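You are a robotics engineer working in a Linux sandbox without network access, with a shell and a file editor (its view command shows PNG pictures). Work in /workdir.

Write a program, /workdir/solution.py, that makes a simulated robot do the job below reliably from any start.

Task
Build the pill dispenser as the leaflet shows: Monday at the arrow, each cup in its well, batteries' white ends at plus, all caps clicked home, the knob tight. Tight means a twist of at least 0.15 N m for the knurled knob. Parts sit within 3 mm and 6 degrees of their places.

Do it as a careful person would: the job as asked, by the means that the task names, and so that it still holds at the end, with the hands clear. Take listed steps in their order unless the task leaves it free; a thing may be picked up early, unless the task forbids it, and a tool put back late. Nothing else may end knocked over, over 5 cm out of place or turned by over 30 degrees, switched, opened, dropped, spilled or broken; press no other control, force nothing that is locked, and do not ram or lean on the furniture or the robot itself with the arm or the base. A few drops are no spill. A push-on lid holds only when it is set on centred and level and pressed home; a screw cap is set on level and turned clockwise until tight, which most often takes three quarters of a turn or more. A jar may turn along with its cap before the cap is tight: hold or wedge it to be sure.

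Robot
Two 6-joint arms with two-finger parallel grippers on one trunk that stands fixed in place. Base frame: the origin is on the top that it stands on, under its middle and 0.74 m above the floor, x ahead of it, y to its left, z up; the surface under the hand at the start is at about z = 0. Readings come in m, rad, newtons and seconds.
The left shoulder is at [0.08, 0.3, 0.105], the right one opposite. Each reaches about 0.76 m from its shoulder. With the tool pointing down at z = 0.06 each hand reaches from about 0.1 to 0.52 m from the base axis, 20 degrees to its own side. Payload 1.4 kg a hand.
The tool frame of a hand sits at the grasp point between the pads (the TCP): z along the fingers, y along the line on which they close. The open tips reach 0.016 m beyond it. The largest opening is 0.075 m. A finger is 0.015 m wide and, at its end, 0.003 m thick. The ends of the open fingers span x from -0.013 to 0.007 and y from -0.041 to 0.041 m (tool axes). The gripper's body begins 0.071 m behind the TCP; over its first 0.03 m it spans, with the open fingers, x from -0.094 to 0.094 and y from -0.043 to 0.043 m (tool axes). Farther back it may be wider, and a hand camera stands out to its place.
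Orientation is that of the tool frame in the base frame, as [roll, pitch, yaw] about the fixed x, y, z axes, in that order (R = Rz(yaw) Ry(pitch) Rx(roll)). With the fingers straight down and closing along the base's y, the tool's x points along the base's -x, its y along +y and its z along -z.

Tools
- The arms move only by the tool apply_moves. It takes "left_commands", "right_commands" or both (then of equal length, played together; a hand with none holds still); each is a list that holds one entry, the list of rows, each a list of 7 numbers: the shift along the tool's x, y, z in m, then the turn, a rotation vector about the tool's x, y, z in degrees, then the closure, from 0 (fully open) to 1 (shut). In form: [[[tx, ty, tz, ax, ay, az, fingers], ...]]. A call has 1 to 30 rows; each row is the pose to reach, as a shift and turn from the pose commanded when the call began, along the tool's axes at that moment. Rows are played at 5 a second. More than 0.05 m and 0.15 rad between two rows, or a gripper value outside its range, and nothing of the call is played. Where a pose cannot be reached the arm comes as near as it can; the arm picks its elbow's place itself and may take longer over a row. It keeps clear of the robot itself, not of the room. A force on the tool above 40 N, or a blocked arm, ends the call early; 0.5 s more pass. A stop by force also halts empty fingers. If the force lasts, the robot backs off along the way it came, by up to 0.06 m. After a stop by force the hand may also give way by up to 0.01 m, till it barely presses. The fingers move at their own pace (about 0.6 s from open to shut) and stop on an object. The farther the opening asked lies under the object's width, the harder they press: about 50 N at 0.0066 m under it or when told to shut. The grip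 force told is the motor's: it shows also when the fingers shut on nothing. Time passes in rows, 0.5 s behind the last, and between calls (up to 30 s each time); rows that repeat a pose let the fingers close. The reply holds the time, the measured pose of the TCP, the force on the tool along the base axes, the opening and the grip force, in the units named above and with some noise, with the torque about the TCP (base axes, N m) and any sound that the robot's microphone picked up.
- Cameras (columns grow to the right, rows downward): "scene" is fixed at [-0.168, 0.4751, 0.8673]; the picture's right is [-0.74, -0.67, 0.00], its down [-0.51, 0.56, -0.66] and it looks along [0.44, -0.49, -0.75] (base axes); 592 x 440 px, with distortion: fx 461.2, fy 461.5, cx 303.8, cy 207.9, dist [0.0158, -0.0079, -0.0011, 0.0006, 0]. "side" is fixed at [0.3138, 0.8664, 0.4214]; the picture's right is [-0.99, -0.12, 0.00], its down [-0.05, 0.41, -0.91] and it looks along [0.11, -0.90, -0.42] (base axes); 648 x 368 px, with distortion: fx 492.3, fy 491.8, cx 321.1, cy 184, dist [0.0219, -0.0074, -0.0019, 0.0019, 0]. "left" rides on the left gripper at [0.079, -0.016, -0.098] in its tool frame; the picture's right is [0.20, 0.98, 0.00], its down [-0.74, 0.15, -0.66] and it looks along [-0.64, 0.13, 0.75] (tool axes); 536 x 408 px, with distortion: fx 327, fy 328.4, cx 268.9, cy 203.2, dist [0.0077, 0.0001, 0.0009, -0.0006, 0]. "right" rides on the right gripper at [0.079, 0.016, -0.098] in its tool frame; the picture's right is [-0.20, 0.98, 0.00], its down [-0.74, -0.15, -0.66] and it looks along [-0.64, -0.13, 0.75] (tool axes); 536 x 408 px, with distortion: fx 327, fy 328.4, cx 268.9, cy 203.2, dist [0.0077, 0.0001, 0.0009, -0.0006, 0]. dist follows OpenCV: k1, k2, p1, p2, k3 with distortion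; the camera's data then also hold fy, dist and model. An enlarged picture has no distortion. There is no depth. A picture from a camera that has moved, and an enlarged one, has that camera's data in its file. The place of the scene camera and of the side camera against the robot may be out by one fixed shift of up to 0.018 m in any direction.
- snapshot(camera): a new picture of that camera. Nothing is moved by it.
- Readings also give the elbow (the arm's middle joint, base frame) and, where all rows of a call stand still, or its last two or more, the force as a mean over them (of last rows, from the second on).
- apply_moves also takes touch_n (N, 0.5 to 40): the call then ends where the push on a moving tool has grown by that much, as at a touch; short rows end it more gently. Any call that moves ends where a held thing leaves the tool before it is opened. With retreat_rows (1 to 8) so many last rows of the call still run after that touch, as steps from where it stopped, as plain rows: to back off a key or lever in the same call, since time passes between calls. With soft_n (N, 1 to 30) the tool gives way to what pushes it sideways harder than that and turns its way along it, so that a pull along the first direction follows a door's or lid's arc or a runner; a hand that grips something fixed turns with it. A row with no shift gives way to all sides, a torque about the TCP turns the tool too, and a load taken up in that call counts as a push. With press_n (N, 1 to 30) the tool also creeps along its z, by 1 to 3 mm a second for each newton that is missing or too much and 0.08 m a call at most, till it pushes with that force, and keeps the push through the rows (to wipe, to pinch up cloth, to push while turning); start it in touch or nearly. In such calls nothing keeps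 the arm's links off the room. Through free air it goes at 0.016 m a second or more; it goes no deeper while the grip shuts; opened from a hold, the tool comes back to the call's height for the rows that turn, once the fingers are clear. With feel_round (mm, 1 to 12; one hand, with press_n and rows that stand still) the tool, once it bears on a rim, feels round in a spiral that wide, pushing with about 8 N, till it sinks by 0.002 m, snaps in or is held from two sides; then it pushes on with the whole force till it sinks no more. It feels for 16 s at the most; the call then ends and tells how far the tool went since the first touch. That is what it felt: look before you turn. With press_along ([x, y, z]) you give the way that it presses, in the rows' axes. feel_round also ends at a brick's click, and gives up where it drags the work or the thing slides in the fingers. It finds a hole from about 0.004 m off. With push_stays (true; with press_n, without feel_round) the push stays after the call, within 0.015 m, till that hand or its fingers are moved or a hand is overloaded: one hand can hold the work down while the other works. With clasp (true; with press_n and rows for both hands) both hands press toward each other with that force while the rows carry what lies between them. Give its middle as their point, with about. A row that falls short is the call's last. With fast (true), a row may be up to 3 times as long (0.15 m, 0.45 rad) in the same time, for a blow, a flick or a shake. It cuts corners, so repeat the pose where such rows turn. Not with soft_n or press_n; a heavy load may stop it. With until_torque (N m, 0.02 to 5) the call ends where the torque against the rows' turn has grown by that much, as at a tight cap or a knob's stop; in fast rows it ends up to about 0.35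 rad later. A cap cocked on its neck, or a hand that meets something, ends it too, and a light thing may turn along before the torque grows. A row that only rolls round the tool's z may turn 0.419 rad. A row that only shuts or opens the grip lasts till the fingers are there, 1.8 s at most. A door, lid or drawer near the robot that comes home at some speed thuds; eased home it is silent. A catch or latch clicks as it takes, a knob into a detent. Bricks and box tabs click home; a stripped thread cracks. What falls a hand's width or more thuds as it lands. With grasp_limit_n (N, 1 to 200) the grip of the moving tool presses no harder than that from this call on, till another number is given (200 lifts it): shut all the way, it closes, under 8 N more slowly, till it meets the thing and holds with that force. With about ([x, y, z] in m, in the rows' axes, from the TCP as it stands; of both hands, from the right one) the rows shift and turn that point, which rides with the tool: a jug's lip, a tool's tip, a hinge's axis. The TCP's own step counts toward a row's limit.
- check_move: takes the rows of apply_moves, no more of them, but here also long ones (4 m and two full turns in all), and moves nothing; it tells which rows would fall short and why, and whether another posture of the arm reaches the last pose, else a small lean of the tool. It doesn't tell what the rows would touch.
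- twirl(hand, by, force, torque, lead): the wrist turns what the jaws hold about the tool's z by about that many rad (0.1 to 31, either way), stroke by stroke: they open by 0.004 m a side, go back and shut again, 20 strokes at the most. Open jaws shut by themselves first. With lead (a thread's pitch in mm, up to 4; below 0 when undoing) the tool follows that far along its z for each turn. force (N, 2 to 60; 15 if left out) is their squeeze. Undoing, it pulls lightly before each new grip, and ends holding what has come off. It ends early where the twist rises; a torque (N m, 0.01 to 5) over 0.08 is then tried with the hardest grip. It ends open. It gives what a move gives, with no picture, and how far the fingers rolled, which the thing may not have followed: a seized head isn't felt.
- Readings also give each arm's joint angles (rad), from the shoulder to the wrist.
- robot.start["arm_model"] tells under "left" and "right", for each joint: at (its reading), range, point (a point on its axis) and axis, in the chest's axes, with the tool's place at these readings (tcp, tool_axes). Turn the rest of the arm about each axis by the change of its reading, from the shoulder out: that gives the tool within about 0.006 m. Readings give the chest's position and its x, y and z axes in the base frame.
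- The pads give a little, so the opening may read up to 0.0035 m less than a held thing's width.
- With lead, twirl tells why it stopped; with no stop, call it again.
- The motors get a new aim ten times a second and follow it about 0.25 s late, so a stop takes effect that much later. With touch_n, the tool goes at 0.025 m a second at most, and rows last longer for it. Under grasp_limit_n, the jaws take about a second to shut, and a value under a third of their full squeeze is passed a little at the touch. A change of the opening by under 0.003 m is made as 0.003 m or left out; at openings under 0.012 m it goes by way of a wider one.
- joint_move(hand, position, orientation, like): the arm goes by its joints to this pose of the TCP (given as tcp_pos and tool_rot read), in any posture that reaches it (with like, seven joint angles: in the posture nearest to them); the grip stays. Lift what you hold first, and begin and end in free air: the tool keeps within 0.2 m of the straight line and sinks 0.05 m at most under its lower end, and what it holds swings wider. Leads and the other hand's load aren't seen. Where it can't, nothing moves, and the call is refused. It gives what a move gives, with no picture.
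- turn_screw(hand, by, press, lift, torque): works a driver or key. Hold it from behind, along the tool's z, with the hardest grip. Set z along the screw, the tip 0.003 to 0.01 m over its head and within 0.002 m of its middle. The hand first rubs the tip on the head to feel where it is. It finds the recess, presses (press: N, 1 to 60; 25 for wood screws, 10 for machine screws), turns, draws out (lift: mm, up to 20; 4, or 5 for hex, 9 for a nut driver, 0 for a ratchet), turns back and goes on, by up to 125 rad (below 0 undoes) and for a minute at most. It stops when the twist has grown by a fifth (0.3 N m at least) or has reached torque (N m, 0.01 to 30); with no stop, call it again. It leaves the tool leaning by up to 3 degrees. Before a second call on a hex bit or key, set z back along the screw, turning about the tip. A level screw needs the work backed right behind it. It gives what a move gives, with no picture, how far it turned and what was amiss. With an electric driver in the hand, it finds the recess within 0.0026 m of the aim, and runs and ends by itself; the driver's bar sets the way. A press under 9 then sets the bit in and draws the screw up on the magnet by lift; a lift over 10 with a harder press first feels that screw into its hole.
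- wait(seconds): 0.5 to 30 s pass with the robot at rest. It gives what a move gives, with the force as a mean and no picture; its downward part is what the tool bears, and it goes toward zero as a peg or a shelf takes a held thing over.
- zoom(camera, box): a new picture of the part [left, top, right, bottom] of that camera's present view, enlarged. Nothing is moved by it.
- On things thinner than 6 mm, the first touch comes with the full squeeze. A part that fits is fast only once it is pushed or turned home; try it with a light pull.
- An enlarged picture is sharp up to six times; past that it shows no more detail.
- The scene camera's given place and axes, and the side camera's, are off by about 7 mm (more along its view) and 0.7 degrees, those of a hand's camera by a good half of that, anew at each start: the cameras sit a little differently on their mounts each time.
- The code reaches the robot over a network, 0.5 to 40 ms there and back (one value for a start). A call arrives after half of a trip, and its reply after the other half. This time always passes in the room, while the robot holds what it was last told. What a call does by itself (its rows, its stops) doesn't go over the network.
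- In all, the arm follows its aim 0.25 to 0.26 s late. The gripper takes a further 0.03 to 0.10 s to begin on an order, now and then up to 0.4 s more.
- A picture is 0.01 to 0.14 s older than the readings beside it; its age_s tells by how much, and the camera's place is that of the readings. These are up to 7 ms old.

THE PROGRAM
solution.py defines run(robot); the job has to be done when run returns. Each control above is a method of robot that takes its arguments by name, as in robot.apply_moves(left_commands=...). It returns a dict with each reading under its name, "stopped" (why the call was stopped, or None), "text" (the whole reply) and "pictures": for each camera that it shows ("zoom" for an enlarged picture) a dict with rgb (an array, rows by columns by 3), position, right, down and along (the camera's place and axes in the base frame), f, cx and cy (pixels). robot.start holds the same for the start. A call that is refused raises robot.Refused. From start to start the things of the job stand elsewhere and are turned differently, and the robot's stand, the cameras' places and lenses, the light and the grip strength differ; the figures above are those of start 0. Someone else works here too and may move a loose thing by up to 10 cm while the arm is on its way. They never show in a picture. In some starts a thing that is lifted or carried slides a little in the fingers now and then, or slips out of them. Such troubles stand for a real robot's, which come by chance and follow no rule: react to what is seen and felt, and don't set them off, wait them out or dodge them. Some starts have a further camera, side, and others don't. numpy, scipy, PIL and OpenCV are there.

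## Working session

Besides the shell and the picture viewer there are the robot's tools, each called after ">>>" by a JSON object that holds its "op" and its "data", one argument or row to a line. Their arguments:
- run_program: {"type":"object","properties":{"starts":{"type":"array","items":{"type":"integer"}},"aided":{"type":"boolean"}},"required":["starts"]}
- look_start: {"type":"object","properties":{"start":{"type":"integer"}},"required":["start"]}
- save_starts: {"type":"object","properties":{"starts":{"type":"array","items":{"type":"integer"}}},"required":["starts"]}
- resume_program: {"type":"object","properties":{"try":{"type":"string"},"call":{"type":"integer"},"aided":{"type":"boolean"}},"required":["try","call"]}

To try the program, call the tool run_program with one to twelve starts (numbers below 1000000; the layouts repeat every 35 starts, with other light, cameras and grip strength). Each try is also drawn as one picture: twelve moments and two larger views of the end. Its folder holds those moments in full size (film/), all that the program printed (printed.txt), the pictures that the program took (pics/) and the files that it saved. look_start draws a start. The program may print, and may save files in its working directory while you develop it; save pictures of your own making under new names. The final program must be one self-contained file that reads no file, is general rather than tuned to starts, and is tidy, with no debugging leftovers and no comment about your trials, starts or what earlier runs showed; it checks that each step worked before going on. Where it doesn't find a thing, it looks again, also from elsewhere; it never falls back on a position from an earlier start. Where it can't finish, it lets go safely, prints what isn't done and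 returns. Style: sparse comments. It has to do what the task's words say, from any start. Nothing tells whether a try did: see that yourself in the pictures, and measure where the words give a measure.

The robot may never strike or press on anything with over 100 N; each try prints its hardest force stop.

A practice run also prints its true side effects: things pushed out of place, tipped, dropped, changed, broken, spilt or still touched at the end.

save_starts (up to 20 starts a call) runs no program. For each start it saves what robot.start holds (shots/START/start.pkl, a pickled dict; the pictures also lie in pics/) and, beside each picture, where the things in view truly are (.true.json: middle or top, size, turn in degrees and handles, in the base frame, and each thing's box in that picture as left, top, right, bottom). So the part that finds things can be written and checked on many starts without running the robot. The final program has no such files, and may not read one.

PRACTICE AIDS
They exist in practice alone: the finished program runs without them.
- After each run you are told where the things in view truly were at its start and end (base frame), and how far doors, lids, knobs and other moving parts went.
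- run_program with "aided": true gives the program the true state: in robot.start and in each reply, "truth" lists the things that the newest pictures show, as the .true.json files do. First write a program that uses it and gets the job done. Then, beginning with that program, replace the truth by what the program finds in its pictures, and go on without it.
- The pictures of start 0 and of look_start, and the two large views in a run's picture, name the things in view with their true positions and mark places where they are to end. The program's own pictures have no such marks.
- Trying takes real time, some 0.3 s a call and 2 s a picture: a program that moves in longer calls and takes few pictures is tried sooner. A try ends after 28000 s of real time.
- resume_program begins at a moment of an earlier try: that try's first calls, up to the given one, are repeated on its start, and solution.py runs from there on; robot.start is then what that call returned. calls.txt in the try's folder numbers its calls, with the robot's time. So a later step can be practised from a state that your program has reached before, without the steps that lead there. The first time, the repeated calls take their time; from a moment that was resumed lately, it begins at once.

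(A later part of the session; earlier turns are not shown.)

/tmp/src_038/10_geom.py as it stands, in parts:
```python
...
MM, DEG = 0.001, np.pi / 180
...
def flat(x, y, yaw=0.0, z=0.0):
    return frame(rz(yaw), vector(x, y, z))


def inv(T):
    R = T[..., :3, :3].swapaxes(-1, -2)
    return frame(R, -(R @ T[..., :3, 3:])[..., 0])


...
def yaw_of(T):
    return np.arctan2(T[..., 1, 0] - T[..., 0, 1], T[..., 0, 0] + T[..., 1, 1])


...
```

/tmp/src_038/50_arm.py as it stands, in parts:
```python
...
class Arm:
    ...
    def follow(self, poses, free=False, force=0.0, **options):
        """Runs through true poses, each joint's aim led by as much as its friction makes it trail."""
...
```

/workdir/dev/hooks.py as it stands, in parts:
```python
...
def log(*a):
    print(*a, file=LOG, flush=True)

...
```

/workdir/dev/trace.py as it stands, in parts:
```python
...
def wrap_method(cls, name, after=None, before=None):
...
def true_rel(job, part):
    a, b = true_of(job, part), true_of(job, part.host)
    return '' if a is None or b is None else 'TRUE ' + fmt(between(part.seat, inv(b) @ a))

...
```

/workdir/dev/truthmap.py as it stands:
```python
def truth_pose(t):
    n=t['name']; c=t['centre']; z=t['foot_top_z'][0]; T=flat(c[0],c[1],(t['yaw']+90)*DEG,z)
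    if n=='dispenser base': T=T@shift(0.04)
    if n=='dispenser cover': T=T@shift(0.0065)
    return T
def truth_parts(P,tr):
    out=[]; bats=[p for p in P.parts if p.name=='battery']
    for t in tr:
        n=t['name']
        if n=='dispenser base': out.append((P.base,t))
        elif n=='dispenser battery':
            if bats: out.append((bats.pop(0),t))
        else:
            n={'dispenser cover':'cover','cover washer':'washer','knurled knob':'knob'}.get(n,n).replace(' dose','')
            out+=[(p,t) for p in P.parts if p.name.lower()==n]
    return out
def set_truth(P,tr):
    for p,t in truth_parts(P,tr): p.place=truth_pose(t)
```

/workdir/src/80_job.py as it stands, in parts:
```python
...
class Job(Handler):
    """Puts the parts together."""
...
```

```bash
cd /workdir; cat src/60_plan.py; cat dev/fake.py
```

```text
# ---------------------------------------------------------------- planning

YAWS = np.arange(36) * 10 * DEG
TILTS = np.array([-36, -28, -20, -10, 0, 6, 12, 20, 28, 36, 44, 52]) * DEG
PINCH = np.array([0, 0, 0.011])  # where the pads meet a part, in the tool frame
SWINGS = shift(z=0.011) @ tool((0, 0, 0), YAWS[:, None], np.linspace(44, -32, 13) * DEG) @ shift(*-PINCH)
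MARGIN = 0.02
HOVER = 0.045
SPINDLE = 0.1


def grasps(part):
    """Poses of the tool on a part, by yaw and tilt."""
    G = tool((0, 0, 0), YAWS[:, None], TILTS)
    height = part.tip + 5 * MM + 3 * MM * abs(np.sin(TILTS))
    return shift(z=height) @ G @ shift(*-PINCH)


def opening(part, spare=22 * MM):
    return min(part.width + (min(spare, 11 * MM) if part.carrier else spare), OPEN)


def makeshift_grasps(part):
    """Yields grips that only do for moving a part: poses of the tool, their costs, the opening and the width held."""
    sides = [(90, part.width, part.length), (0, part.length, part.width)] if part.ways else [(0, part.width, part.width)]
    for (side, width, length), skew in itertools.product(sides, (0, -10, 10, -20, 20, -40, 40) if part.ways else (0,)):
        slope, reach = np.tan(abs(skew) * DEG), length / 2 - 8 * MM
        gap = width * np.hypot(1, slope) + 12 * MM * slope + 11 * MM
        if gap > OPEN + MM or width / 2 * slope > length / 2 - 2 * MM:
            continue
        yaws = side * DEG + np.array([0, np.pi]) if part.ways else YAWS
        offsets = (0, -reach, reach) if part.length > part.width and reach > 0 else (0,)
        leans = np.array([0, -1, 1]) * min(15 * DEG, 9 * MM / gap) * (part.radius < 0.06)
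        yaw, offset, tilt, lean = (a.ravel() for a in np.meshgrid(yaws, offsets, TILTS, leans))
        height = np.maximum(part.tip, (gap / 2 + 3 * MM) * abs(lean)) + 5 * MM + 3 * MM * abs(np.sin(tilt))
        G = flat(0, 0, yaw, height) @ tool(vector(offset, 0, 0), skew * DEG, tilt) @ frame(rx(lean)) @ shift(*-PINCH)
        yield G, 0.4 * slope + 8 * abs(offset) + abs(lean) + tilt ** 2, min(gap, OPEN), width


class Planner:
    """Knows where things are, and finds grips, views and ways that keep clear of them."""

    def __init__(self, robot):
        self.robot = robot
        self.arms = left, right = Arm(robot, 'left'), Arm(robot, 'right')
        left.other, right.other = right, left
        self.base, self.parts = leaflet_steps()
        self.wheel, self.cover, self.washer, self.knob = self.parts[4], *self.parts[-4:-1]
        self.stand = self.washer.carrier = washer_stand()
        self.bench, self.room = None, MOUNTINGS
        self.random = np.random.default_rng(0)

    def holder(self, part):
        return next((arm for arm in self.arms if arm.load is part), None)

    def things(self, without=()):
        """The solids of all that is known to stand on the table."""
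        left_out = [*without, *(arm.load for arm in self.arms if arm.load)]
        known = [p for p in [self.base, self.stand, *self.parts] if p.pose is not None and not p.on(*left_out)]
        return [solid for part in known for solid in placed(part.solids, part.pose)]

    def whole(self, part):
        """The solids of a part and of all that is on it. Edges under the cover are too faint to go by."""
        if part is self.washer.carrier:
            return part.solids + placed(self.washer.solids, shift(z=STAND))
        solids = part.solids + [s for p in self.parts if p.home and p.host is part for s in placed(self.whole(p), p.place)]
        if part is self.wheel and self.cover.home:
            solids = placed(solids, np.eye(4))
            for solid in solids:
                solid.edges = ''
        return solids

    def obstacles(self, without=()):
        return self.room + self.things(without)

    def headroom(self, arm, q):
        """How far the hand and its load are above the heights at which moved things might stand."""
        centres, radii = arm.balls(q, OPEN, self.load_balls(arm))
        spindle = 0 if self.base.place is None else norm((centres - self.base.pose[:3, 3])[..., :2]) - radii
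        return (centres[..., 2] - radii - np.clip(SPINDLE + 0.11 - spindle, 0.06, SPINDLE + 0.005)).min(-1)

    def clearance(self, arm, q, gap, solids, load=None, other=None, berth=0.022):
        """The least distance of an arm and its load from the solids, itself and the other arm."""
        centres, radii = arm.balls(q, gap, load)
        least = distance_to(solids, centres, 0.09) - radii
        limbs = len(radii) - len(LIMBS)
        least[..., limbs] = 1
        least[..., BULK] = np.minimum(least, centres[..., 2] - radii)[..., BULK]
        far, sizes = arm.other.balls(arm.other.q if other is None else other, OPEN)
        if abs(far[:, 1] - centres[..., 1].mean()).min() < 0.7:
            apart = np.sqrt(np.maximum((centres ** 2).sum(-1)[..., None] + (far ** 2).sum(-1) - 2 * centres @ far.T, 0))
            least = np.minimum(least, (apart - sizes).min(-1) - radii - berth)
        own = norm(centres[..., :limbs, None, :] - centres[..., None, limbs:limbs + 2, :]).min(-1) - radii[:limbs] - 0.03
        return np.minimum(least.min(-1), own.min(-1))

    @staticmethod
    def load_balls(arm):
        return None if arm.load is None else np.c_[apply(arm.grip, arm.load.balls[:, :3]), arm.load.balls[:, 3]]

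    def route(self, arm, goal, gap):
        """Corners, in joint space, of a short way to the goal."""
        ends = np.array([arm.aim, goal])
        clear = partial(self.clearance, arm, gap=gap, solids=self.obstacles() + BERTH, load=self.load_balls(arm))
        end_poses, end_room, end_height = arm.pose_at(ends), clear(ends), self.headroom(arm, ends)

        def passable(a, b):
            q = arm.rows_to(b, a, step=0.015)
            away = arm.pose_at(q)[:, None, :3, 3] - end_poses[:, :3, 3]
            high = self.headroom(arm, q) >= np.minimum((end_height + 0.7 * norm(away[..., :2])).min(1) - 0.012, 0)
            return (high.all() and np.isfinite(arm.reluctance(arm.pose_at(q[norm(away[:, 0]) > 0.02]))).all()
                    and (clear(q) >= np.minimum((end_room + 0.2 * norm(away)).min(1), MARGIN) - 3 * MM).all())

        if passable(*ends):
            return [goal]
        lifts = np.array([[0, 0, 0, 0, 0, 0], [0, 0, -0.1, 0, 0, 0], [0, 0, -0.2, 0, 0, 0], [0, -0.1, -0.1, 0, 0, 0]])
        raised = arm.joints_for(shift(z=np.array([0, 0.02, 0.04, 0.07])[:, None]) @ end_poses)
        raised = (raised[..., None, :] + lifts).reshape(-1, 6)[2 * len(lifts):]
        folded = vector(np.linspace(ends[0, 0], goal[0], 3)[:, None], [-0.2, -0.55], [1.7, 1.9], 1.35, np.pi / 2, 0)
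        for boldness in (0.3, 0.6, 1.0, 1.4, 1.8):
            share = np.clip(self.random.uniform(-0.4, 1.4, (500, 1)), 0, 1)
            q = ends[0] + share * (goal - ends[0]) + self.random.normal(0, boldness, (500, 6)) * [0.15, 0.3, 0.3, 0.25, 0.06, 0.3]
            q = np.r_[raised, folded.reshape(-1, 6), q]
            q = q[(arm.room(q) > 0.04) & (skeleton(arm.side, q)[1][:, 2, 2] < -0.5)]
            nodes = np.r_[ends, q[(clear(q) > 0.75 * MARGIN) & (self.headroom(arm, q) > 0)][:70]]
            lengths = norm((nodes[:, None] - nodes) * [1, 1, 1, 0.8, 0.8, 0.3]) + 0.1
            lengths[0, 1] = lengths[1, 0] = np.inf
            tried = set()
            for _ in range(150):
                before = shortest_path(lengths, indices=0, return_predecessors=True)[1]
                way = [1]
                while way[-1] > 0:
                    way.append(before[way[-1]])
                if way[-1] < 0:
                    break
                for a, b in zip(way, way[1:]):
                    if (a, b) not in tried and not passable(nodes[b], nodes[a]):
                        lengths[a, b] = lengths[b, a] = np.inf
                        break
                    tried.add((a, b))
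                else:
                    return nodes[way[-2::-1]]
        raise NoWay('no clear way')

    def above(self, arm, T, least, gap):
        """The lowest pose over T, at least that far up, that has headroom; else the best that the arm reaches."""
        heights = least + np.arange(-4, 12) * 0.008
        poses = shift(z=heights) @ T
        q = arm.joints_for(poses)
        fine = (arm.room(q) > 0.03) & np.isfinite(arm.reluctance(poses))
        if not fine.any():
            raise NoWay('out of reach')
        heights, poses, q = heights[fine], poses[fine], q[fine]
        clear = self.clearance(arm, q, gap, self.obstacles() + BERTH, self.load_balls(arm))
        merit = 10 * np.minimum(heights, least) + 4 * np.minimum(clear, 0.004) + np.minimum(self.headroom(arm, q), 0.004)
        return poses[merit.argmax()]

    def travel(self, arm, T, gap=None):
        for _ in range(5):
            corners = [arm.aim, *self.route(arm, arm.joints_for(T), max(arm.gap, gap or 0))]
            rows = np.concatenate([[*arm.rows_to(b, a), b] for a, b in zip(corners, corners[1:])])
            checked = rows[np.unique(np.linspace(0, len(rows) - 1, 30).round().astype(int))]
            refused = [row for row in arm.refusals(checked, gap) if row >= min(2, len(checked) - 1)]
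            if not refused:
                arm.play(rows, gap)
                if arm.cut_short:
                    raise Trouble('stopped on the way')
                return arm.catch_up(corners[-2])
            barred = arm.pose_at(checked[refused[0]])
            if norm((barred - arm.pose)[:3, 3]) > 0.03 or not self.withdraw(arm):
                arm.shunned.append((barred, np.inf))
        raise NoWay('no way past the robot itself')

    def withdraw(self, arm):
        """Moves a cramped hand a little up and out from the robot, if there is room."""
        q = arm.joints_for(shift(*0.025 * (UP + unit((arm.pose[:3, 3] - arm.foot) * [1, 1, 0]))) @ arm.pose)
        free = arm.room(q) > 0.03 and self.clearance(arm, q, arm.gap, self.obstacles(), self.load_balls(arm)) > 0
        if free:
            arm.play(arm.rows_to(q))
        return free and not arm.cut_short

    def resting(self, arm):
        """The joint angles of an arm that is folded, and turned as far from the work as the room allows."""
        heading = arm.side * np.arange(0 if self.bench is None else 70, -21, -10) * DEG
        q = arm.joints_for(tool(arm.foot + vector(0.25 * np.cos(heading), 0.25 * np.sin(heading), 0.17), heading, 15 * DEG))
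        return q[np.argmax(np.minimum(self.clearance(arm, q, OPEN, self.room, berth=-np.inf), 0.025))]

    def rest(self, arm):
        T = arm.pose_at(self.resting(arm))
        if norm(between(arm.pose, T)[:3]) > 0.03:
            self.travel(arm, T)

    def give_way(self, arm):
        try:
            self.rest(arm.other)
        except NoWay:
            self.rest(arm)
            self.rest(arm.other)

    def effort(self, arm, T, lift, gap, solids, berth=0.022):
        """How awkward it is to come down from `lift` to each of the poses T; inf where the arm can't."""
        q = arm.joints_for(shift(z=np.array([0, 0.4, 1])[:, None] * lift) @ T.reshape(-1, 4, 4))
        room, cost = arm.room(q).min(0), np.full(q.shape[1], np.inf)
        ok = np.flatnonzero(room > 0.045)
        if len(ok):
            clear = self.clearance(arm, q[:, ok], gap, solids, None, self.resting(arm.other), berth).min(0)
            centres, radii = arm.balls(q[:, ok], gap)
            near = (distance_to(BERTH, centres, 0.08) - radii)[..., :-len(LIMBS)].min((0, 2))
            cramp = np.maximum(q[0, ok, 2] - 2.0, 0) + 25 * np.maximum(0.015 - near, 0)
            cost[ok] = np.where(clear > 0, 0.06 / room[ok] + 0.003 / (abs(clear) + 0.002) + cramp, np.inf)
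        return cost.reshape(T.shape[:-2]) + arm.reluctance(T)

    def permits(self, arm, T, lift, gap):
        """Asks the robot whether it would come down to T and push there, also from a little nearer to itself."""
        way = shift(z=np.array([1, 0.66, 0.33, 0]) * lift) @ T
        q, nearer = arm.joints_for(np.array([way, shift(*6 * MM * unit(arm.foot - T[:3, 3])) @ way]))
        rows = np.r_[np.linspace(arm.aim, q[0], 20), q[1:], q[-1:] + arm.give(q[-1], 3), nearer[::-1]]
        refused = [row for row in arm.refusals(rows, gap) if row >= 19]
        only_just = bool(refused) and refused[0] >= 24
        if not refused or only_just and arm.reluctance(T) > 0:
            return True
        arm.shunned.append((T, 0.7 if only_just else np.inf))
        return False

    def grip_costs(self, part, pose, lift, spare):
        """Costs by arm, yaw and tilt of holding the part at this pose."""
        costs = np.full((2, len(YAWS), len(TILTS)), np.inf)
        yaws = np.arange(9, 45, 36 // (part.ways or 36)) % 36
        T, solids = pose @ grasps(part)[yaws], self.obstacles([part])
        for k, arm in enumerate(self.arms):
            costs[k, yaws] = self.effort(arm, T, lift, opening(part, spare), solids) + 2.5 * (TILTS - 4 * DEG) ** 2
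        return costs

    @staticmethod
    def lift_over(part):
        """How far above its seat a part has to come in."""
        threaded = not part.seat[:2, 3].any()
        return SPINDLE + 0.014 - part.seat[2, 3] if threaded else HOVER

    @staticmethod
    def raised(part, pose):
        """That pose, so much higher that fingers which reach below the part are clear of what it lies on."""
        return pose @ shift(z=max(2 * MM - part.tip, 0))

    def seat_costs(self, part):
        costs = self.grip_costs(part, self.raised(part, part.host.pose @ part.seat), self.lift_over(part), 8 * MM)
        if part is self.cover:
            costs += 7 * np.maximum(TILTS - 24 * DEG, 0)  # the camera would see it nearly edge on
        return np.max([np.roll(costs, k, 1) for k in range(-3, 4)], 0) if part is self.knob else costs

    def free_spots(self, part):
        """Places on the table where the part can be put down for a new grip, the roomiest near its seat first."""
        spots = vector(*np.meshgrid(np.arange(0.12, 0.5, 0.025), np.arange(-0.6, 0.6, 0.025)), 0.006).reshape(-1, 3)
        room = distance_to(self.obstacles([part]) + BERTH, spots, part.radius + 0.06) - part.radius
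        cost = norm(spots - part.host.pose[:3, 3]) + 0.5 * norm(spots - part.pose[:3, 3]) - 4 * room
        chosen = []
        for spot in spots[np.argsort(cost)][room[np.argsort(cost)] > 0.018]:
            if all(norm(spot - earlier) > 0.06 for earlier in chosen):
                chosen.append(spot)
        return chosen[:16] or [part.pose[:3, 3]]

    def cheapest_move(self, part):
        """The arm, its grip and where the part goes: onto its seat if one grip will do, else onto a free spot."""
        holder = self.holder(part)
        if holder:
            taking = np.full((2, len(YAWS), len(TILTS)), np.inf)
            taking[holder.choice] = 0
        else:
            taking = self.grip_costs(part, self.raised(part, part.pose), HOVER, 22 * MM)
        placing = self.seat_costs(part)
        steps = np.arange(0, 36, 36 // (part.turns or 36))
        turned = np.array([np.roll(placing, -k, 1) for k in steps])
        total = taking + turned
        k, arm, yaw, tilt = np.unravel_index(total.argmin(), total.shape)
        best = total.min(), arm, yaw, tilt, part.seat @ flat(0, 0, YAWS[steps[k]]), True
        if best[0] > 2.6 and part is not self.washer:
            later = turned.min(0)
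            turns = np.arange(0, 9 if part.ways == 4 else 36, 3 if part.ways else 36)
            for spot, turn in itertools.product(self.free_spots(part), turns):
                pose = flat(spot[0], spot[1], YAWS[turn])
                there = self.grip_costs(part, pose, HOVER, 22 * MM)
                for k in range(1 if part.ways else 36):
                    rolled = np.roll(there, -k, 1)
                    total = taking + rolled + (rolled + later).min() + 1.0
                    if total.min() < best[0]:
                        best = (total.min(), *np.unravel_index(total.argmin(), total.shape), pose @ flat(0, 0, YAWS[k]), False)
        cost, *choice, target, final = best
        if not np.isfinite(cost):
            raise NoWay('no grip reaches the ' + part.name)
        return tuple(choice), target, final

    def next_move(self, part):
        """The cheapest move that the robot permits: the arm, where the part goes and whether that is its seat."""
        for _ in range(40):
            choice, target, final = self.cheapest_move(part)
            arm, G, gap = self.arms[choice[0]], grasps(part)[choice[1:]], opening(part)
            self.give_way(arm)
            end, lift = (self.raised(part, part.host.pose @ target), self.lift_over(part)) if final else (target, HOVER)
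            if (arm.load or self.permits(arm, part.pose @ G, HOVER, gap)) and self.permits(arm, end @ G, lift, gap):
                arm.choice = choice
                return arm, target, final
        raise NoWay('no grip reaches the ' + part.name)

    def makeshift_move(self, part):
        """The arm, the grip, its opening and its width for a part that lies too near the robot for a proper grip."""
        solids, options = [solid for solid in self.obstacles([part]) if solid not in FEET], []
        for arm, (G, costs, gap, width) in itertools.product(self.arms, makeshift_grasps(part)):
            costs = costs + self.effort(arm, part.pose @ G, 0.03, gap, solids, -0.01)
            options += [(cost, arm, pose, gap, width) for cost, pose in zip(costs, G) if np.isfinite(cost)]
        first = min(options, key=lambda option: option[0], default=[0, None])[1]
        for _, arm, G, gap, width in sorted(options, key=lambda option: (option[1] is not first, option[0]))[:400]:
            self.give_way(arm)
            if self.permits(arm, part.pose @ G, 0.03, gap):
                return arm, G, gap, width
        raise NoWay('no grip reaches the ' + part.name)

    def swing_costs(self, part, pose):
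        """Costs by arm and yaw of swinging a round part over at this pose."""
        T, solids = pose @ SWINGS[:, ::3], self.obstacles([part])
        return np.array([self.effort(arm, T, 0.03, opening(part), solids).sum(1) for arm in self.arms])

    def swing_move(self, part):
        """The arm, and the tool's poses on the part, for swinging it over where it lies."""
        costs = self.swing_costs(part, part.pose)
        for k, yaw in sorted(zip(*np.nonzero(np.isfinite(costs))), key=lambda choice: costs[choice]):
            self.give_way(self.arms[k])
            if all(self.permits(self.arms[k], part.pose @ SWINGS[yaw, end], 0.03, opening(part)) for end in (0, -1)):
                return self.arms[k], SWINGS[yaw]
        raise NoWay(f'no room to turn the {part.name} over')

    def resting_place(self, arm):
        """A pose on the table in which the arm can put its load down as it holds it."""
        part = arm.load
        spots = np.array(self.free_spots(part))
        poses = flat(spots[:, :1], spots[:, 1:2], YAWS)
        costs = self.effort(arm, poses @ inv(arm.grip), HOVER, opening(part), self.obstacles() + BERTH)
        costs += 0.05 * np.arange(len(spots))[:, None]
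        if part.overturned:
            costs += [[self.swing_costs(part, pose).min()] for pose in poses[:, 0]]
        if not np.isfinite(costs).any():
            raise NoWay('no place to put the ' + part.name + ' down')
        return poses[np.unravel_index(costs.argmin(), costs.shape)]

    def viewpoints(self, arm, point, distances, tilts=(-15, 0, 10, 20, 30), leans=(0,)):
        """Poses of the tool from which its camera looks at the point, and their costs."""
        yaw, tilt, lean, distance = (a.ravel() for a in np.meshgrid(np.arange(-100, 101, 20), tilts, leans, distances))
        T = tool((0, 0, 0), arm.heading(point) + yaw * DEG, tilt * DEG) @ frame(rx(lean * DEG))
        camera = T @ arm.mount()
        T[:, :3, 3] = point - camera[:, :3, 3] - distance[:, None] * (camera[:, :3, :3] @ unit(np.array([0, -0.3, 1])))
        q = arm.joints_for(T)
        keep = (arm.room(q) > 0.06) & (abs(q[:, 0]) < 1.9) & (T[:, 0, 3] > 0.06)
        T, q, distance = T[keep], q[keep], distance[keep]
        if not len(T):
            return T, distance
        keep = self.clearance(arm, q, OPEN, self.obstacles() + BERTH, self.load_balls(arm), self.resting(arm.other)) > MARGIN
        keep &= (self.headroom(arm, q) > 0) & np.isfinite(arm.reluctance(T))
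        slant = 1 - unit(apply(T, arm.mount()[:3, 3]) - point)[:, 2]
        return T[keep], (5 * distance + 2 * slant + 0.05 / arm.room(q))[keep]


"""Kinematic stand-in: checks grips, views and routes on all layouts."""
exec(open('/workdir/dev/lib.py').read())
exec(open('/workdir/dev/truthmap.py').read())
BEN=pickle.load(open('/workdir/dev/benches.pkl','rb'))
class R:
    class Refused(Exception): pass
class FFit:
    def __init__(s,T): s.T,s.score,s.count=T,0.9,100
    def seen(s,v): return 0.9
class FView: pass
def fplay(arm,path,gap=None,**o):
    arm.rows=getattr(arm,'rows',0)+len(path); arm.calls=getattr(arm,'calls',0)+1
    arm.q=np.array(path[-1]); arm.command=arm.reading=skeleton(arm.side,arm.q)[1]; arm.cut_short=arm.stopped='until_torque' in o
    if gap is not None: arm.gap=gap if gap>0 else arm.expect; arm.closure=1-arm.gap/OPEN
def fview(arm,points=None):
    v=FView(); v.hand=arm.pose; v.picture=None; v.q=arm.q; return v
_src=open('/workdir/dev/t10.py').read(); exec(_src[_src.index('def prep'):_src.index('bd=')]+_src[_src.index('def cyl'):_src.index('K=list')])
PF={'px': 21.0, 'py': 95.4, 'ph': 37.2, 'pm': 20.9, 'r1': 31.5, 'h1': 97.9, 'm1': 12.1, 'sr': 41.9, 'sz': 109.3, 'sl': 0.01, 'sm': 30.7, 'um': 38.2, 'tr': 72.2, 'th': 82.4, 'tm': -11.9, 'pr': 2.4, 'cx': 77.9, 'cy': 16.3, 'cz': -109.2, 'cr': 21.3, 'dx': -33.6, 'dz': -75.0, 'dr': -218.5, 'palm': 7.7, 'bx': -25.6, 'wr': -89.8}
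def frefusals(arm,path,gap=None):
    arm.checks=getattr(arm,'checks',0)+1; n=len(path)
    return list(np.flatnonzero(~(model(PF,prep(np.full(n,arm.side),np.asarray(path),np.full(n,gap or OPEN*(1-arm.closure))))>float(os.environ.get('SAFE',3)))))
Arm.refusals=frefusals
Arm.play=fplay; Arm.view=fview; Arm.find_fingers=lambda a,p:None; Arm.view_of=lambda a,p:fview(a); Arm.push=lambda a,f:setattr(a,'clicks',a.clicks+1)
class Fake(Job):
    def refit(s,arm,views,part,guess,*a): return FFit(guess)
    def shut(s,arm,part,width,*a): arm.gap=width-MM
    def is_seated(s,*a): return True
    def take_anyhow(s,part): s.anyhow=getattr(s,'anyhow',[])+[part.name[:7]+('*' if s.holder(part) else '')]; Job.take_anyhow(s,part)
    def put_down(s,arm,pose): s.downs=getattr(s,'downs',0)+1; Job.put_down(s,arm,pose)
    def locate(s,part): pass
    def inspect(s,part): s.look_at(part)
    def note_trouble(s,e): pass
    def refit_grip(s,arm,views,*a): return FFit(arm.pose@arm.grip)
    def relocate(s,arm,view,part,reach): return FFit(part.pose)
    def note(s,*a): return True
    def without_arms(s,v): return v
    def height_over(s,*a): return 0
def make(s,cls=None):
    r=R(); r.start=start_of(s); P=(cls or Fake)(r); set_truth(P,truth_of(s))
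    for a in P.arms: a.lag=a.lag*0
    P.bench=flat(0.473 if s in(15,18) else 0.523,np.round((BEN[s]+0.01)/0.05)*0.05-0.01); P.room=MOUNTINGS+placed(BENCH,P.bench)
    for p in P.parts:
        if p.place is None:
            c=[flat(x,P.bench[1,3]+y) for x,y in((0.5,0.42),(0.42,0.42),(0.4,0.35),(0.3,0.3))] if p.name=='knob' else [flat(0.45,P.bench[1,3]-0.17,0,0.012)]
            p.place=max(c,key=lambda T:distance_to(P.obstacles(),T[None,:3,3],0.06)[0])
    P.stand.place=levelled(P.washer.place)
    return P
if __name__=='__main__':
  import traceback
  for s in map(int,sys.argv[1:]) if len(sys.argv)>1 else range(35):
    P=make(s); out=[]; t0=time.time()
    def attempt(name,f):
        try: f()
        except Trouble as e:
            tb=[x.name for x in traceback.extract_tb(sys.exc_info()[2])][2:]
            out.append('%s: %s %s'%(name,e,'>'.join(tb)))
            pickle.dump((s,[(a.q,a.gap,None if a.load is None else P.parts.index(a.load),a.grip) for a in P.arms],[(p.place,p.home) for p in P.parts],getattr(P,'last_route',None)),open('/tmp/fail_%d_%s.pkl'%(s,name.replace(' ','')),'wb'))
            for a in P.arms:
                a.load=None; fplay(a,[P.resting(a)])
    _route=P.route
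    def route(arm,goal,gap,*a): P.last_route=(P.arms.index(arm),goal,gap); return _route(arm,goal,gap,*a)
    P.route=route
    for a in P.arms: attempt('cal'+a.hand[0],lambda:P.calibrate(a,P.base))
    for p in P.parts:
        attempt(p.name[:7],lambda:(P.fit_in(p),p is P.knob and P.tighten(p))); p.place,p.home,p.carrier=p.seat,True,None
        for a in P.arms: a.nsh=getattr(a,'nsh',0)+len(a.shunned); a.shunned=[]
    print(s,'%.0fs'%(time.time()-t0),'rows',sum(a.rows for a in P.arms),'calls',sum(a.calls for a in P.arms),'shunned',sum(a.nsh for a in P.arms),'downs',getattr(P,'downs',0),getattr(P,'anyhow',''),'; '.join(out),flush=True)
```

```bash
cd /workdir; export OMP_NUM_THREADS=1 OPENBLAS_NUM_THREADS=1; cat >> dev/trace.py <<'EOF'
def t_wheel0(job, arm, target, seat): job.w0 = yaw_of(job.wheel.place) / DEG, job.robot.n, true_rel(job, job.wheel)
def t_wheel(job, r, arm, target, seat):
    if job.robot.n > job.w0[1]: log('  turn_wheel %.1f -> %.1f' % (job.w0[0], yaw_of(job.wheel.place) / DEG), 'calls', job.w0[1], job.robot.n, job.w0[2], true_rel(job, job.wheel))
wrap_method(Job, 'turn_wheel', t_wheel, t_wheel0)
EOF
cat > dev/twist.py <<'EOF'

START = int(os.getcwd().rsplit('start', 1)[1])
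TWIST = {164: 4, 166: -4, 168: 3.5, 170: -3.5}.get(START, 0)
_insert = Job.insert
def insert(job, arm, target):
    seat = _insert(job, arm, target)
    if arm.load is job.wheel and TWIST:
        log('INJECT twist', TWIST)
        arm.follow(seat @ flat(0, 0, np.linspace(0, TWIST, 4) * DEG, MM) @ inv(arm.grip))
    return seat
Job.insert = insert
EOF
dev/build.sh truthmap hooks trace x9 twist; (timeout 200 python dev/fake.py 24 27 30 &  timeout 200 python dev/fake.py 25 28 33; wait); sed -n 1,168p src/30_parts.py
```

```text
# ---------------------------------------------------------------- the parts (mm, from the middle of each one's foot)

WOOD, WHITE, GREY, DARK, SOOT, BLACK = (170, 115, 62), (235, 232, 222), (78, 78, 80), (50, 46, 44), (35, 32, 30), (0, 0, 0)
RED, GREEN, BLUE, ORANGE = (220, 45, 38), (52, 110, 64), (40, 92, 113), (214, 89, 12)
SILVER, STEEL, STONE, PILLS = (205, 205, 200), (150, 140, 125), (145, 140, 133), (215, 200, 185)
DAYS = {'Monday': (225, 56, 38), 'Tuesday': (228, 133, 35), 'Wednesday': (205, 168, 22), 'Thursday': (75, 180, 65),
        'Friday': (45, 156, 144), 'Saturday': (40, 68, 150), 'Sunday': (150, 70, 163)}
WELLS = {day: rz(2 * np.pi * k / 7)[:2, 0] * -56.1 for k, day in enumerate(DAYS)}
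DECK = 28
STAND = 12 * MM


def base_model():
    top = lambda height: (DECK, DECK + height)
    solids = [disc(92, (0, DECK), WHITE, fillet=3, edges='s'),
              box((-172, 0), (-77.8, 77.8), (0, DECK), WHITE, fillet=3, edges='s'),
              box((-161, -111), (9.6, 62.4), top(2.1), DARK, edges='sf'),
              box((-165.4, -148.6), (-64.9, -15.1), top(0.2), (180, 188, 140)),
              Solid(top(0.2), RED, [(-106.5, -9), (-117.9, 1.7), (-117.9, -19.7)]),
              box((-125.7, -117.9), (-12.7, -5.3), top(0.2), RED),
              disc(10.3, top(6.1), GREY, at=(-122, -50), edges='sf'),
              disc(2.7, top(12.9), WHITE, at=(-122, -50), fillet=2, edges='s'),
              disc(19.9, top(1.4), (120, 118, 115), edges='sf'),
              block((0, 0), (13.8, 13.8), top(19.2), GREY, edges='sf'),
              disc(4, (DECK, 85), (205, 195, 175), edges=''),
              disc(4, (85, 99.5), GREY, fillet=1, edges='se')]
    solids += [block((-136, y), (50, 2.5), top(14.5), GREY, edges='sf') for y in (8.4, 63.6)]
    solids += [block((-95.1, y), (11.7, 5.7), top(7.1), GREY, edges='sf') for y in (-13.8, 13.8)]
    solids += [block((x, y), (2.8, 5.5), top(9.1), (110, 105, 102), edges='s')
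               for x in (-159.6, -141.4, -130.6, -112.4) for y in (17, 55)]
    return solids


def wheel_model():
    solids = [disc(80, (0, 4.2), WHITE, edges='s'), disc(15.2, (4.2, 30), WHITE, edges='s'),
              block((0, 0), (14.8, 14.8), (29.9, 30.05), DARK, edges='sf')]
    return solids + [disc(18.7, (4.2, 13.2), DAYS[day], bore=16.6, at=at, edges='sf') for day, at in WELLS.items()]


def window_and_tab():
    solids = [box((-99.5, -86.5), (-9.5, 9.5), (0, 6.2), RED, edges='sf')]
    for s in (-19.65, 19.65):
        solids += [block((-55.8, s), (41.6, 2.3), (44.5, 48.3), WHITE, edges='s'),
                   block((-55.8 + s, 0), (2.3, 37), (44.5, 48.3), WHITE, edges='s')]
    return solids


def cover_model():
    return [disc(87, (41.3, 44.8), SILVER, bore=85.3, fillet=0.6, edges='sf'),
            disc(87, (0, 3.7), SILVER, bore=85.3, fillet=0.6, edges='sf'),
            disc(14.7, (42, 58), WHITE, fillet=0.4, edges='sce'), disc(4.7, (57.9, 58.05), (120, 110, 100), edges='sf'),
            disc(86.5, (0, 44.5), None, edges=''), *window_and_tab()]


def finger_model(gap):
    """The faces of the fingers that the hand's camera sees, in the tool frame."""
    solids, inner = [], gap / MM / 2
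    back = ry(-2.6 * DEG) @ np.array([[0, 0, 1], [1, 0, 0], [0, 1, 0]])
    for s in (1, -1):
        solids.append(Solid(sorted((-s * inner, -s * (inner + 1))), BLACK, [(5.1, 16), (-5, 16), (-35.4, -25), (7.3, -25)],
                            R=rx(np.pi / 2), edges='sf'))
        for (z0, t0), (z1, t1) in (((0, 3.2), (-27.7, 7.2)), ((-27.7, 7.2), (-56, 17.7))):
            outline = [(s * inner, z0), (s * inner, z1), (s * (inner + t1), z1), (s * (inner + t0), z0)][::s]
            solids.append(Solid((-1, 0), BLACK, outline, at=(5.1, 0, 16), R=back, edges='sf'))
    return solids


UPTURNED_BORE = [disc(5.5, (18.6, 18.75), BLACK, edges='sfe')]  # the knob's, when it lies upside down
LEAFLET = [Solid((-213.4, 213.4), WHITE, [(0, 2.7), (190, 0), (156, 264)], R=rx(np.pi / 2), edges='sf')]
BENCH = LEAFLET + [box((195, 400), (-900, 1500), (0, 900), None), box((-520, 400), (-900, -550), (0, 900), None),
                   box((-180, 0), (503, 660), (0, 45), None), disc(58, (0, 40), None, at=(-270, 575)),
                   box((-350, 0), (645, 1500), (0, 70), None), box((-10, 400), (645, 1500), (0, 300), None)]
POLE = [disc(62, (0, 70), None, at=(-10, 0)), disc(32, (0, 900), None, at=(-10, 0))]
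FEET = [solid for y in (-300, 300) for solid in (block((60, y), (76, 204), (0, 4), None),
                                                 disc(48, (0, 145), None, at=(60, y)))]
MOUNTINGS = POLE + FEET
# Where the robot's own guard against touching itself may begin to hold the arms back
BERTH = [solid for y in (-300, 300) for solid in (block((60, y), (116, 244), (0, 34), None),
                                                  disc(70, (0, 168), None, at=(60, y)))]


class Part:
    """A thing of the job, with how it is gripped and where it belongs.

    width, tip, squeeze: the grip's width, the fingertips' height on the part and the grip's force.
    length: how long the sides are on which it is gripped.
    ways: the number of yaws that the grip may have (0: any); turns: the same for the part in its seat.
    seat: its place on its host; entry: how far above that it first meets the host;
    proud: how far above it the part may come to rest before it is pushed or screwed home.
    patch: the colour, radius and middle of a round patch by which it is spotted; mottle: how uneven that colour is.
    """

    def __init__(self, name, solids, patch, width=0.0, tip=0.0, squeeze=25.0, ways=0, turns=0, host=None, seat=(0, 0, 0),
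                 entry=0.0, proud=0.0, snaps=False, mottle=None, length=None):
        self.name, self.solids, self.host, self.snaps, self.mottle = name, solids, host, snaps, mottle
        self.patch = patch[0], patch[1] * MM, np.multiply(patch[2], MM)
        self.width, self.tip, self.squeeze, self.ways, self.turns = width * MM, tip * MM, squeeze, ways, turns
        self.length = (length or width) * MM
        self.seat, self.entry, self.proud = shift(*np.multiply(seat, MM)), entry * MM, proud * MM
        self.corners = np.concatenate([apply(solid.T, solid.corners) for solid in solids])
        self.radius, self.height = norm(self.corners[:, :2]).max(), self.corners[:, 2].max()
        self.balls = self.filling()
        self.place = None  # its pose on the table, or on its host once it is home
        self.home = self.overturned = False
        self.carrier = None  # the stand that it lies on

    @property
    def pose(self):
        if self.carrier:
            return None if self.carrier.place is None else self.carrier.place @ shift(z=STAND)
        if self.home:
            return None if self.host.pose is None else self.host.pose @ self.place
        return self.place

    def on(self, *parts):
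        """Whether it is one of these, or built onto one."""
        return self in parts or self.carrier in parts or self.home and self.host.on(*parts)

    def filling(self):
        """Balls (x, y, z, radius) that fill the part, for keeping it clear of things."""
        sides = ConvexHull(self.corners[:, :2]).equations
        r = min(max(self.height / 2, 5 * MM), 14 * MM)
        a = np.arange(-8, 9) * 1.3 * r
        balls = vector(*np.meshgrid(a, a, np.unique([r, max(self.height - r, r)])), r).reshape(-1, 4)
        return balls[(balls[:, :2] @ sides[:, :2].T + sides[:, 2]).max(1) < -0.3 * r]

    def hull(self, T, margin):
        return apply(T, np.concatenate([self.corners + step for step in np.r_[EYE, -EYE] * margin]))


def washer_stand():
    solids = [block((0, 0), (40, 40), (0, 4), SOOT, fillet=1, edges='sf'), disc(7.5, (4, 12), SOOT, edges='')]
    return Part('washer stand', solids, (DARK, 23, (0, 0, 4)), turns=4)


def leaflet_steps():
    """The base and the parts in the leaflet's order."""
    base = Part('base', base_model(), (WHITE, 100, (-30, 0, DECK)), turns=1)
    lying = dict(R=rx(np.pi / 2), at=(0, 0, 7), fillet=0.4, edges='sf')
    cell = [disc(7.2, (-25.1, 9), BLUE, **lying), disc(7.2, (9, 24.3), WHITE, **lying)]
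    lens = [disc(14.35, (0, 15), ORANGE, edges='sf'), Dome((15, 24.5), ORANGE, radius=14.3)]
    hatch = [block((0, 0), (57, 64.3), (0, 20.75), STONE, fillet=0.45, edges='sfc')]
    parts = [Part('battery', cell, (BLUE, 12, (0, 8, 8)), 14, 2, 30, ways=2, turns=1, host=base, seat=(x, 36, DECK + 2.1),
                  entry=12.4, proud=5, snaps=True, mottle=0.3, length=49) for x in (-121.5, -150.5)]
    wheel = Part('cup wheel', wheel_model(), (WHITE, 80, (0, 0, 6)), 30.4, 12, 30, turns=1, host=base,
                 seat=(0, 0, DECK + 1.4), entry=17.8)
    parts += [Part('alarm lens', lens, (ORANGE, 16, (0, 0, 12)), 29, 3.5, host=base, seat=(-122, -50, DECK), entry=7,
                   proud=1, snaps=True, mottle=0.24),
              Part('battery hatch', hatch, (STONE, 36, (0, 0, 14)), 56.4, 6, ways=2, turns=2, host=base,
                   seat=(-136, 36, DECK), entry=16, proud=3, snaps=True, length=64), wheel]
    for day in ('Wednesday', 'Tuesday', 'Monday', 'Sunday', 'Saturday', 'Friday', 'Thursday'):
        cup = [disc(15, (23, 32), DAYS[day], fillet=0.7, edges='sf'), disc(15, (0, 23), PILLS, fillet=3, edges='sf')]
        parts.append(Part(day + ' cup', cup, (DAYS[day], 16, (0, 0, 29)), 30, 16, 14, host=wheel, seat=(*WELLS[day], 4.2),
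                          entry=9, mottle=0.11 if day == 'Wednesday' else 0.38))
    cover = Part('cover', cover_model(), (WHITE, 16, (0, 0, 54)), 29.4, 46.5, 35, turns=1, host=base, seat=(0, 0, DECK),
                 entry=29.5)
    lid = [block((0, 0), (41.8, 41.8), (7.5, 9), GREEN, fillet=0.4, edges='sc'), block((0, 0), (36, 36), (0, 7.5), GREEN, edges=''),
           block((0, 0), (13.4, 13.4), (9, 23), GREEN, fillet=1, edges='s')]
    washer = [disc(12.72, (-0.2, 2), STEEL, bore=4.82, fillet=0.45, edges='sfce')]
    parts += [cover,
              Part('washer', washer, (STEEL, 13, (0, 0, 2)), 25.4, -5, host=base, seat=(0, 0, DECK + 58), entry=13.5, proud=7),
              Part('knob', [disc(16.35, (0, 18.7), GREEN, fillet=1, edges='sf')], (GREEN, 18, (0, 0, 12)), 34, 5, host=base,
                   seat=(0, 0, DECK + 60), entry=11.5, proud=7, mottle=0.28),
              Part('window lid', lid, (GREEN, 24, (0, 0, 10)), 13.4, 11, 30, ways=4, turns=4, host=cover,
                   seat=(-55.8, 0, 42.3), entry=6, snaps=True, mottle=0.2)]
    return base, parts

Traceback (most recent call last):
  File "/workdir/dev/fake.py", line 65, in <module>
    attempt(p.name[:7],lambda:(P.fit_in(p),p is P.knob and P.tighten(p))); p.place,p.home,p.carrier=p.seat,True,None
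    ~~~~~~~^^^^^^^^^^^^^^^^^^^^^^^^^^^^^^^^^^^^^^^^^^^^^^^^^^^^^^^^^^^^^^
  File "/workdir/dev/fake.py", line 53, in attempt
    try: f()
         ~^^
  File "/workdir/dev/fake.py", line 65, in <lambda>
    attempt(p.name[:7],lambda:(P.fit_in(p),p is P.knob and P.tighten(p))); p.place,p.home,p.carrier=p.seat,True,None
                               ~~~~~~~~^^^
  File "/workdir/src/80_job.py", line 325, in fit_in
    if part is self.cover and not self.is_keyed():
                                  ~~~~~~~~~~~~~^^
  File "/workdir/src/80_job.py", line 302, in is_keyed
    return abs(yaw_of(inv(seat) @ self.turn_cover(arm, view, seat).T)) < 6 * DEG
                                  ~~~~~~~~~~~~~~~^^^^^^^^^^^^^^^^^
  File "/workdir/src/70_watch.py", line 146, in turn_cover
    _, turned = slide(view, window_and_tab(), T @ flat(0, 0, np.arange(0, 360, 4) * DEG), 4 * MM, around)[0]
                ~~~~~^^^^^^^^^^^^^^^^^^^^^^^^^^^^^^^^^^^^^^^^^^^^^^^^^^^^^^^^^^^^^^^^^^^^^^^^^^^^^^^^^^^^
  File "/workdir/src/40_vision.py", line 179, in slide
    scale = view.f / max(view.depth(middle), 0.05)
            ^^^^^^
AttributeError: 'FView' object has no attribute 'f'
Traceback (most recent call last):
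  File "/workdir/dev/fake.py", line 65, in <module>
    attempt(p.name[:7],lambda:(P.fit_in(p),p is P.knob and P.tighten(p))); p.place,p.home,p.carrier=p.seat,True,None
    ~~~~~~~^^^^^^^^^^^^^^^^^^^^^^^^^^^^^^^^^^^^^^^^^^^^^^^^^^^^^^^^^^^^^^
  File "/workdir/dev/fake.py", line 53, in attempt
    try: f()
         ~^^
  File "/workdir/dev/fake.py", line 65, in <lambda>
    attempt(p.name[:7],lambda:(P.fit_in(p),p is P.knob and P.tighten(p))); p.place,p.home,p.carrier=p.seat,True,None
                               ~~~~~~~~^^^
  File "/workdir/src/80_job.py", line 325, in fit_in
    if part is self.cover and not self.is_keyed():
                                  ~~~~~~~~~~~~~^^
  File "/workdir/src/80_job.py", line 302, in is_keyed
    return abs(yaw_of(inv(seat) @ self.turn_cover(arm, view, seat).T)) < 6 * DEG
                                  ~~~~~~~~~~~~~~~^^^^^^^^^^^^^^^^^
  File "/workdir/src/70_watch.py", line 146, in turn_cover
    _, turned = slide(view, window_and_tab(), T @ flat(0, 0, np.arange(0, 360, 4) * DEG), 4 * MM, around)[0]
                ~~~~~^^^^^^^^^^^^^^^^^^^^^^^^^^^^^^^^^^^^^^^^^^^^^^^^^^^^^^^^^^^^^^^^^^^^^^^^^^^^^^^^^^^^
  File "/workdir/src/40_vision.py", line 179, in slide
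    scale = view.f / max(view.depth(middle), 0.05)
            ^^^^^^
AttributeError: 'FView' object has no attribute 'f'
```

```bash
cd /workdir; export OMP_NUM_THREADS=1 OPENBLAS_NUM_THREADS=1; sed -i 's/    def is_seated(s,\*a): return True/    def is_seated(s,*a): return True\n    def is_keyed(s): return True/' dev/fake.py; (timeout 200 python dev/fake.py 24 27  &  timeout 200 python dev/fake.py 25 28; wait)
```

```text
Traceback (most recent call last):
  File "/workdir/dev/fake.py", line 66, in <module>
    attempt(p.name[:7],lambda:(P.fit_in(p),p is P.knob and P.tighten(p))); p.place,p.home,p.carrier=p.seat,True,None
    ~~~~~~~^^^^^^^^^^^^^^^^^^^^^^^^^^^^^^^^^^^^^^^^^^^^^^^^^^^^^^^^^^^^^^
  File "/workdir/dev/fake.py", line 54, in attempt
    try: f()
         ~^^
  File "/workdir/dev/fake.py", line 66, in <lambda>
    attempt(p.name[:7],lambda:(P.fit_in(p),p is P.knob and P.tighten(p))); p.place,p.home,p.carrier=p.seat,True,None
                               ~~~~~~~~^^^
  File "/workdir/src/80_job.py", line 324, in fit_in
    self.set_in(part)
    ~~~~~~~~~~~^^^^^^
  File "/workdir/src/80_job.py", line 306, in set_in
    arm, target = self.fetch(part)
                  ~~~~~~~~~~^^^^^^
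  File "/workdir/src/80_job.py", line 171, in fetch
    self.grasp(arm, part)
    ~~~~~~~~~~^^^^^^^^^^^
  File "/workdir/src/80_job.py", line 87, in grasp
    pose = self.sight_part(arm, part, 6, 0)
  File "/workdir/src/80_job.py", line 62, in sight_part
    part.overturned = thing is self.knob and self.shows_bore(view, fit.T)
                                             ~~~~~~~~~~~~~~~^^^^^^^^^^^^^
  File "/workdir/src/70_watch.py", line 151, in shows_bore
    return Fit([view], UPTURNED_BORE, T, doubt, placed(self.knob.solids, T), 6).score > 0.55
           ~~~^^^^^^^^^^^^^^^^^^^^^^^^^^^^^^^^^^^^^^^^^^^^^^^^^^^^^^^^^^^^^^^^^
  File "/workdir/src/40_vision.py", line 160, in __init__
    edges = [e for e in (Edges(view, solids, T, around) for view in views) if len(e)]
                        ^^^^^^^^^^^^^^^^^^^^^^^^^^^^^^^^^^^^^^^^^^^^^^^^^^
  File "/workdir/src/40_vision.py", line 160, in <genexpr>
    edges = [e for e in (Edges(view, solids, T, around) for view in views) if len(e)]
                         ~~~~~^^^^^^^^^^^^^^^^^^^^^^^^^
  File "/workdir/src/40_vision.py", line 94, in __init__
    distance = view.depth(S[:3, 3] + S[:3, 2] * solid.z.mean())
               ^^^^^^^^^^
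AttributeError: 'FView' object has no attribute 'depth'
Traceback (most recent call last):
  File "/workdir/dev/fake.py", line 66, in <module>
    attempt(p.name[:7],lambda:(P.fit_in(p),p is P.knob and P.tighten(p))); p.place,p.home,p.carrier=p.seat,True,None
    ~~~~~~~^^^^^^^^^^^^^^^^^^^^^^^^^^^^^^^^^^^^^^^^^^^^^^^^^^^^^^^^^^^^^^
  File "/workdir/dev/fake.py", line 54, in attempt
    try: f()
         ~^^
  File "/workdir/dev/fake.py", line 66, in <lambda>
    attempt(p.name[:7],lambda:(P.fit_in(p),p is P.knob and P.tighten(p))); p.place,p.home,p.carrier=p.seat,True,None
                               ~~~~~~~~^^^
  File "/workdir/src/80_job.py", line 324, in fit_in
    self.set_in(part)
    ~~~~~~~~~~~^^^^^^
  File "/workdir/src/80_job.py", line 306, in set_in
    arm, target = self.fetch(part)
                  ~~~~~~~~~~^^^^^^
  File "/workdir/src/80_job.py", line 171, in fetch
    self.grasp(arm, part)
    ~~~~~~~~~~^^^^^^^^^^^
  File "/workdir/src/80_job.py", line 87, in grasp
    pose = self.sight_part(arm, part, 6, 0)
  File "/workdir/src/80_job.py", line 62, in sight_part
    part.overturned = thing is self.knob and self.shows_bore(view, fit.T)
                                             ~~~~~~~~~~~~~~~^^^^^^^^^^^^^
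  File "/workdir/src/70_watch.py", line 151, in shows_bore
    return Fit([view], UPTURNED_BORE, T, doubt, placed(self.knob.solids, T), 6).score > 0.55
           ~~~^^^^^^^^^^^^^^^^^^^^^^^^^^^^^^^^^^^^^^^^^^^^^^^^^^^^^^^^^^^^^^^^^
  File "/workdir/src/40_vision.py", line 160, in __init__
    edges = [e for e in (Edges(view, solids, T, around) for view in views) if len(e)]
                        ^^^^^^^^^^^^^^^^^^^^^^^^^^^^^^^^^^^^^^^^^^^^^^^^^^
  File "/workdir/src/40_vision.py", line 160, in <genexpr>
    edges = [e for e in (Edges(view, solids, T, around) for view in views) if len(e)]
                         ~~~~~^^^^^^^^^^^^^^^^^^^^^^^^^
  File "/workdir/src/40_vision.py", line 94, in __init__
    distance = view.depth(S[:3, 3] + S[:3, 2] * solid.z.mean())
               ^^^^^^^^^^
AttributeError: 'FView' object has no attribute 'depth'
```

```bash
cd /workdir; export OMP_NUM_THREADS=1 OPENBLAS_NUM_THREADS=1; sed -i 's/    def is_keyed(s): return True/    def is_keyed(s): return True\n    def shows_bore(s,*a): return False/' dev/fake.py; timeout 100 python dev/fake.py 24; tail -12 solution.py
```

```text
24 38s rows 1758 calls 554 shunned 11 downs 3 ['battery'] 
        log('  ', p.name, None if p.pose is None else fmt(min((between(T, p.pose) for T in c), key=lambda d: norm(d[:3]))) if c else p.pose[:2, 3])

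START = int(os.getcwd().rsplit('start', 1)[1])
TWIST = {164: 4, 166: -4, 168: 3.5, 170: -3.5}.get(START, 0)
_insert = Job.insert
def insert(job, arm, target):
    seat = _insert(job, arm, target)
    if arm.load is job.wheel and TWIST:
        log('INJECT twist', TWIST)
        arm.follow(seat @ flat(0, 0, np.linspace(0, TWIST, 4) * DEG, MM) @ inv(arm.grip))
    return seat
Job.insert = insert
```

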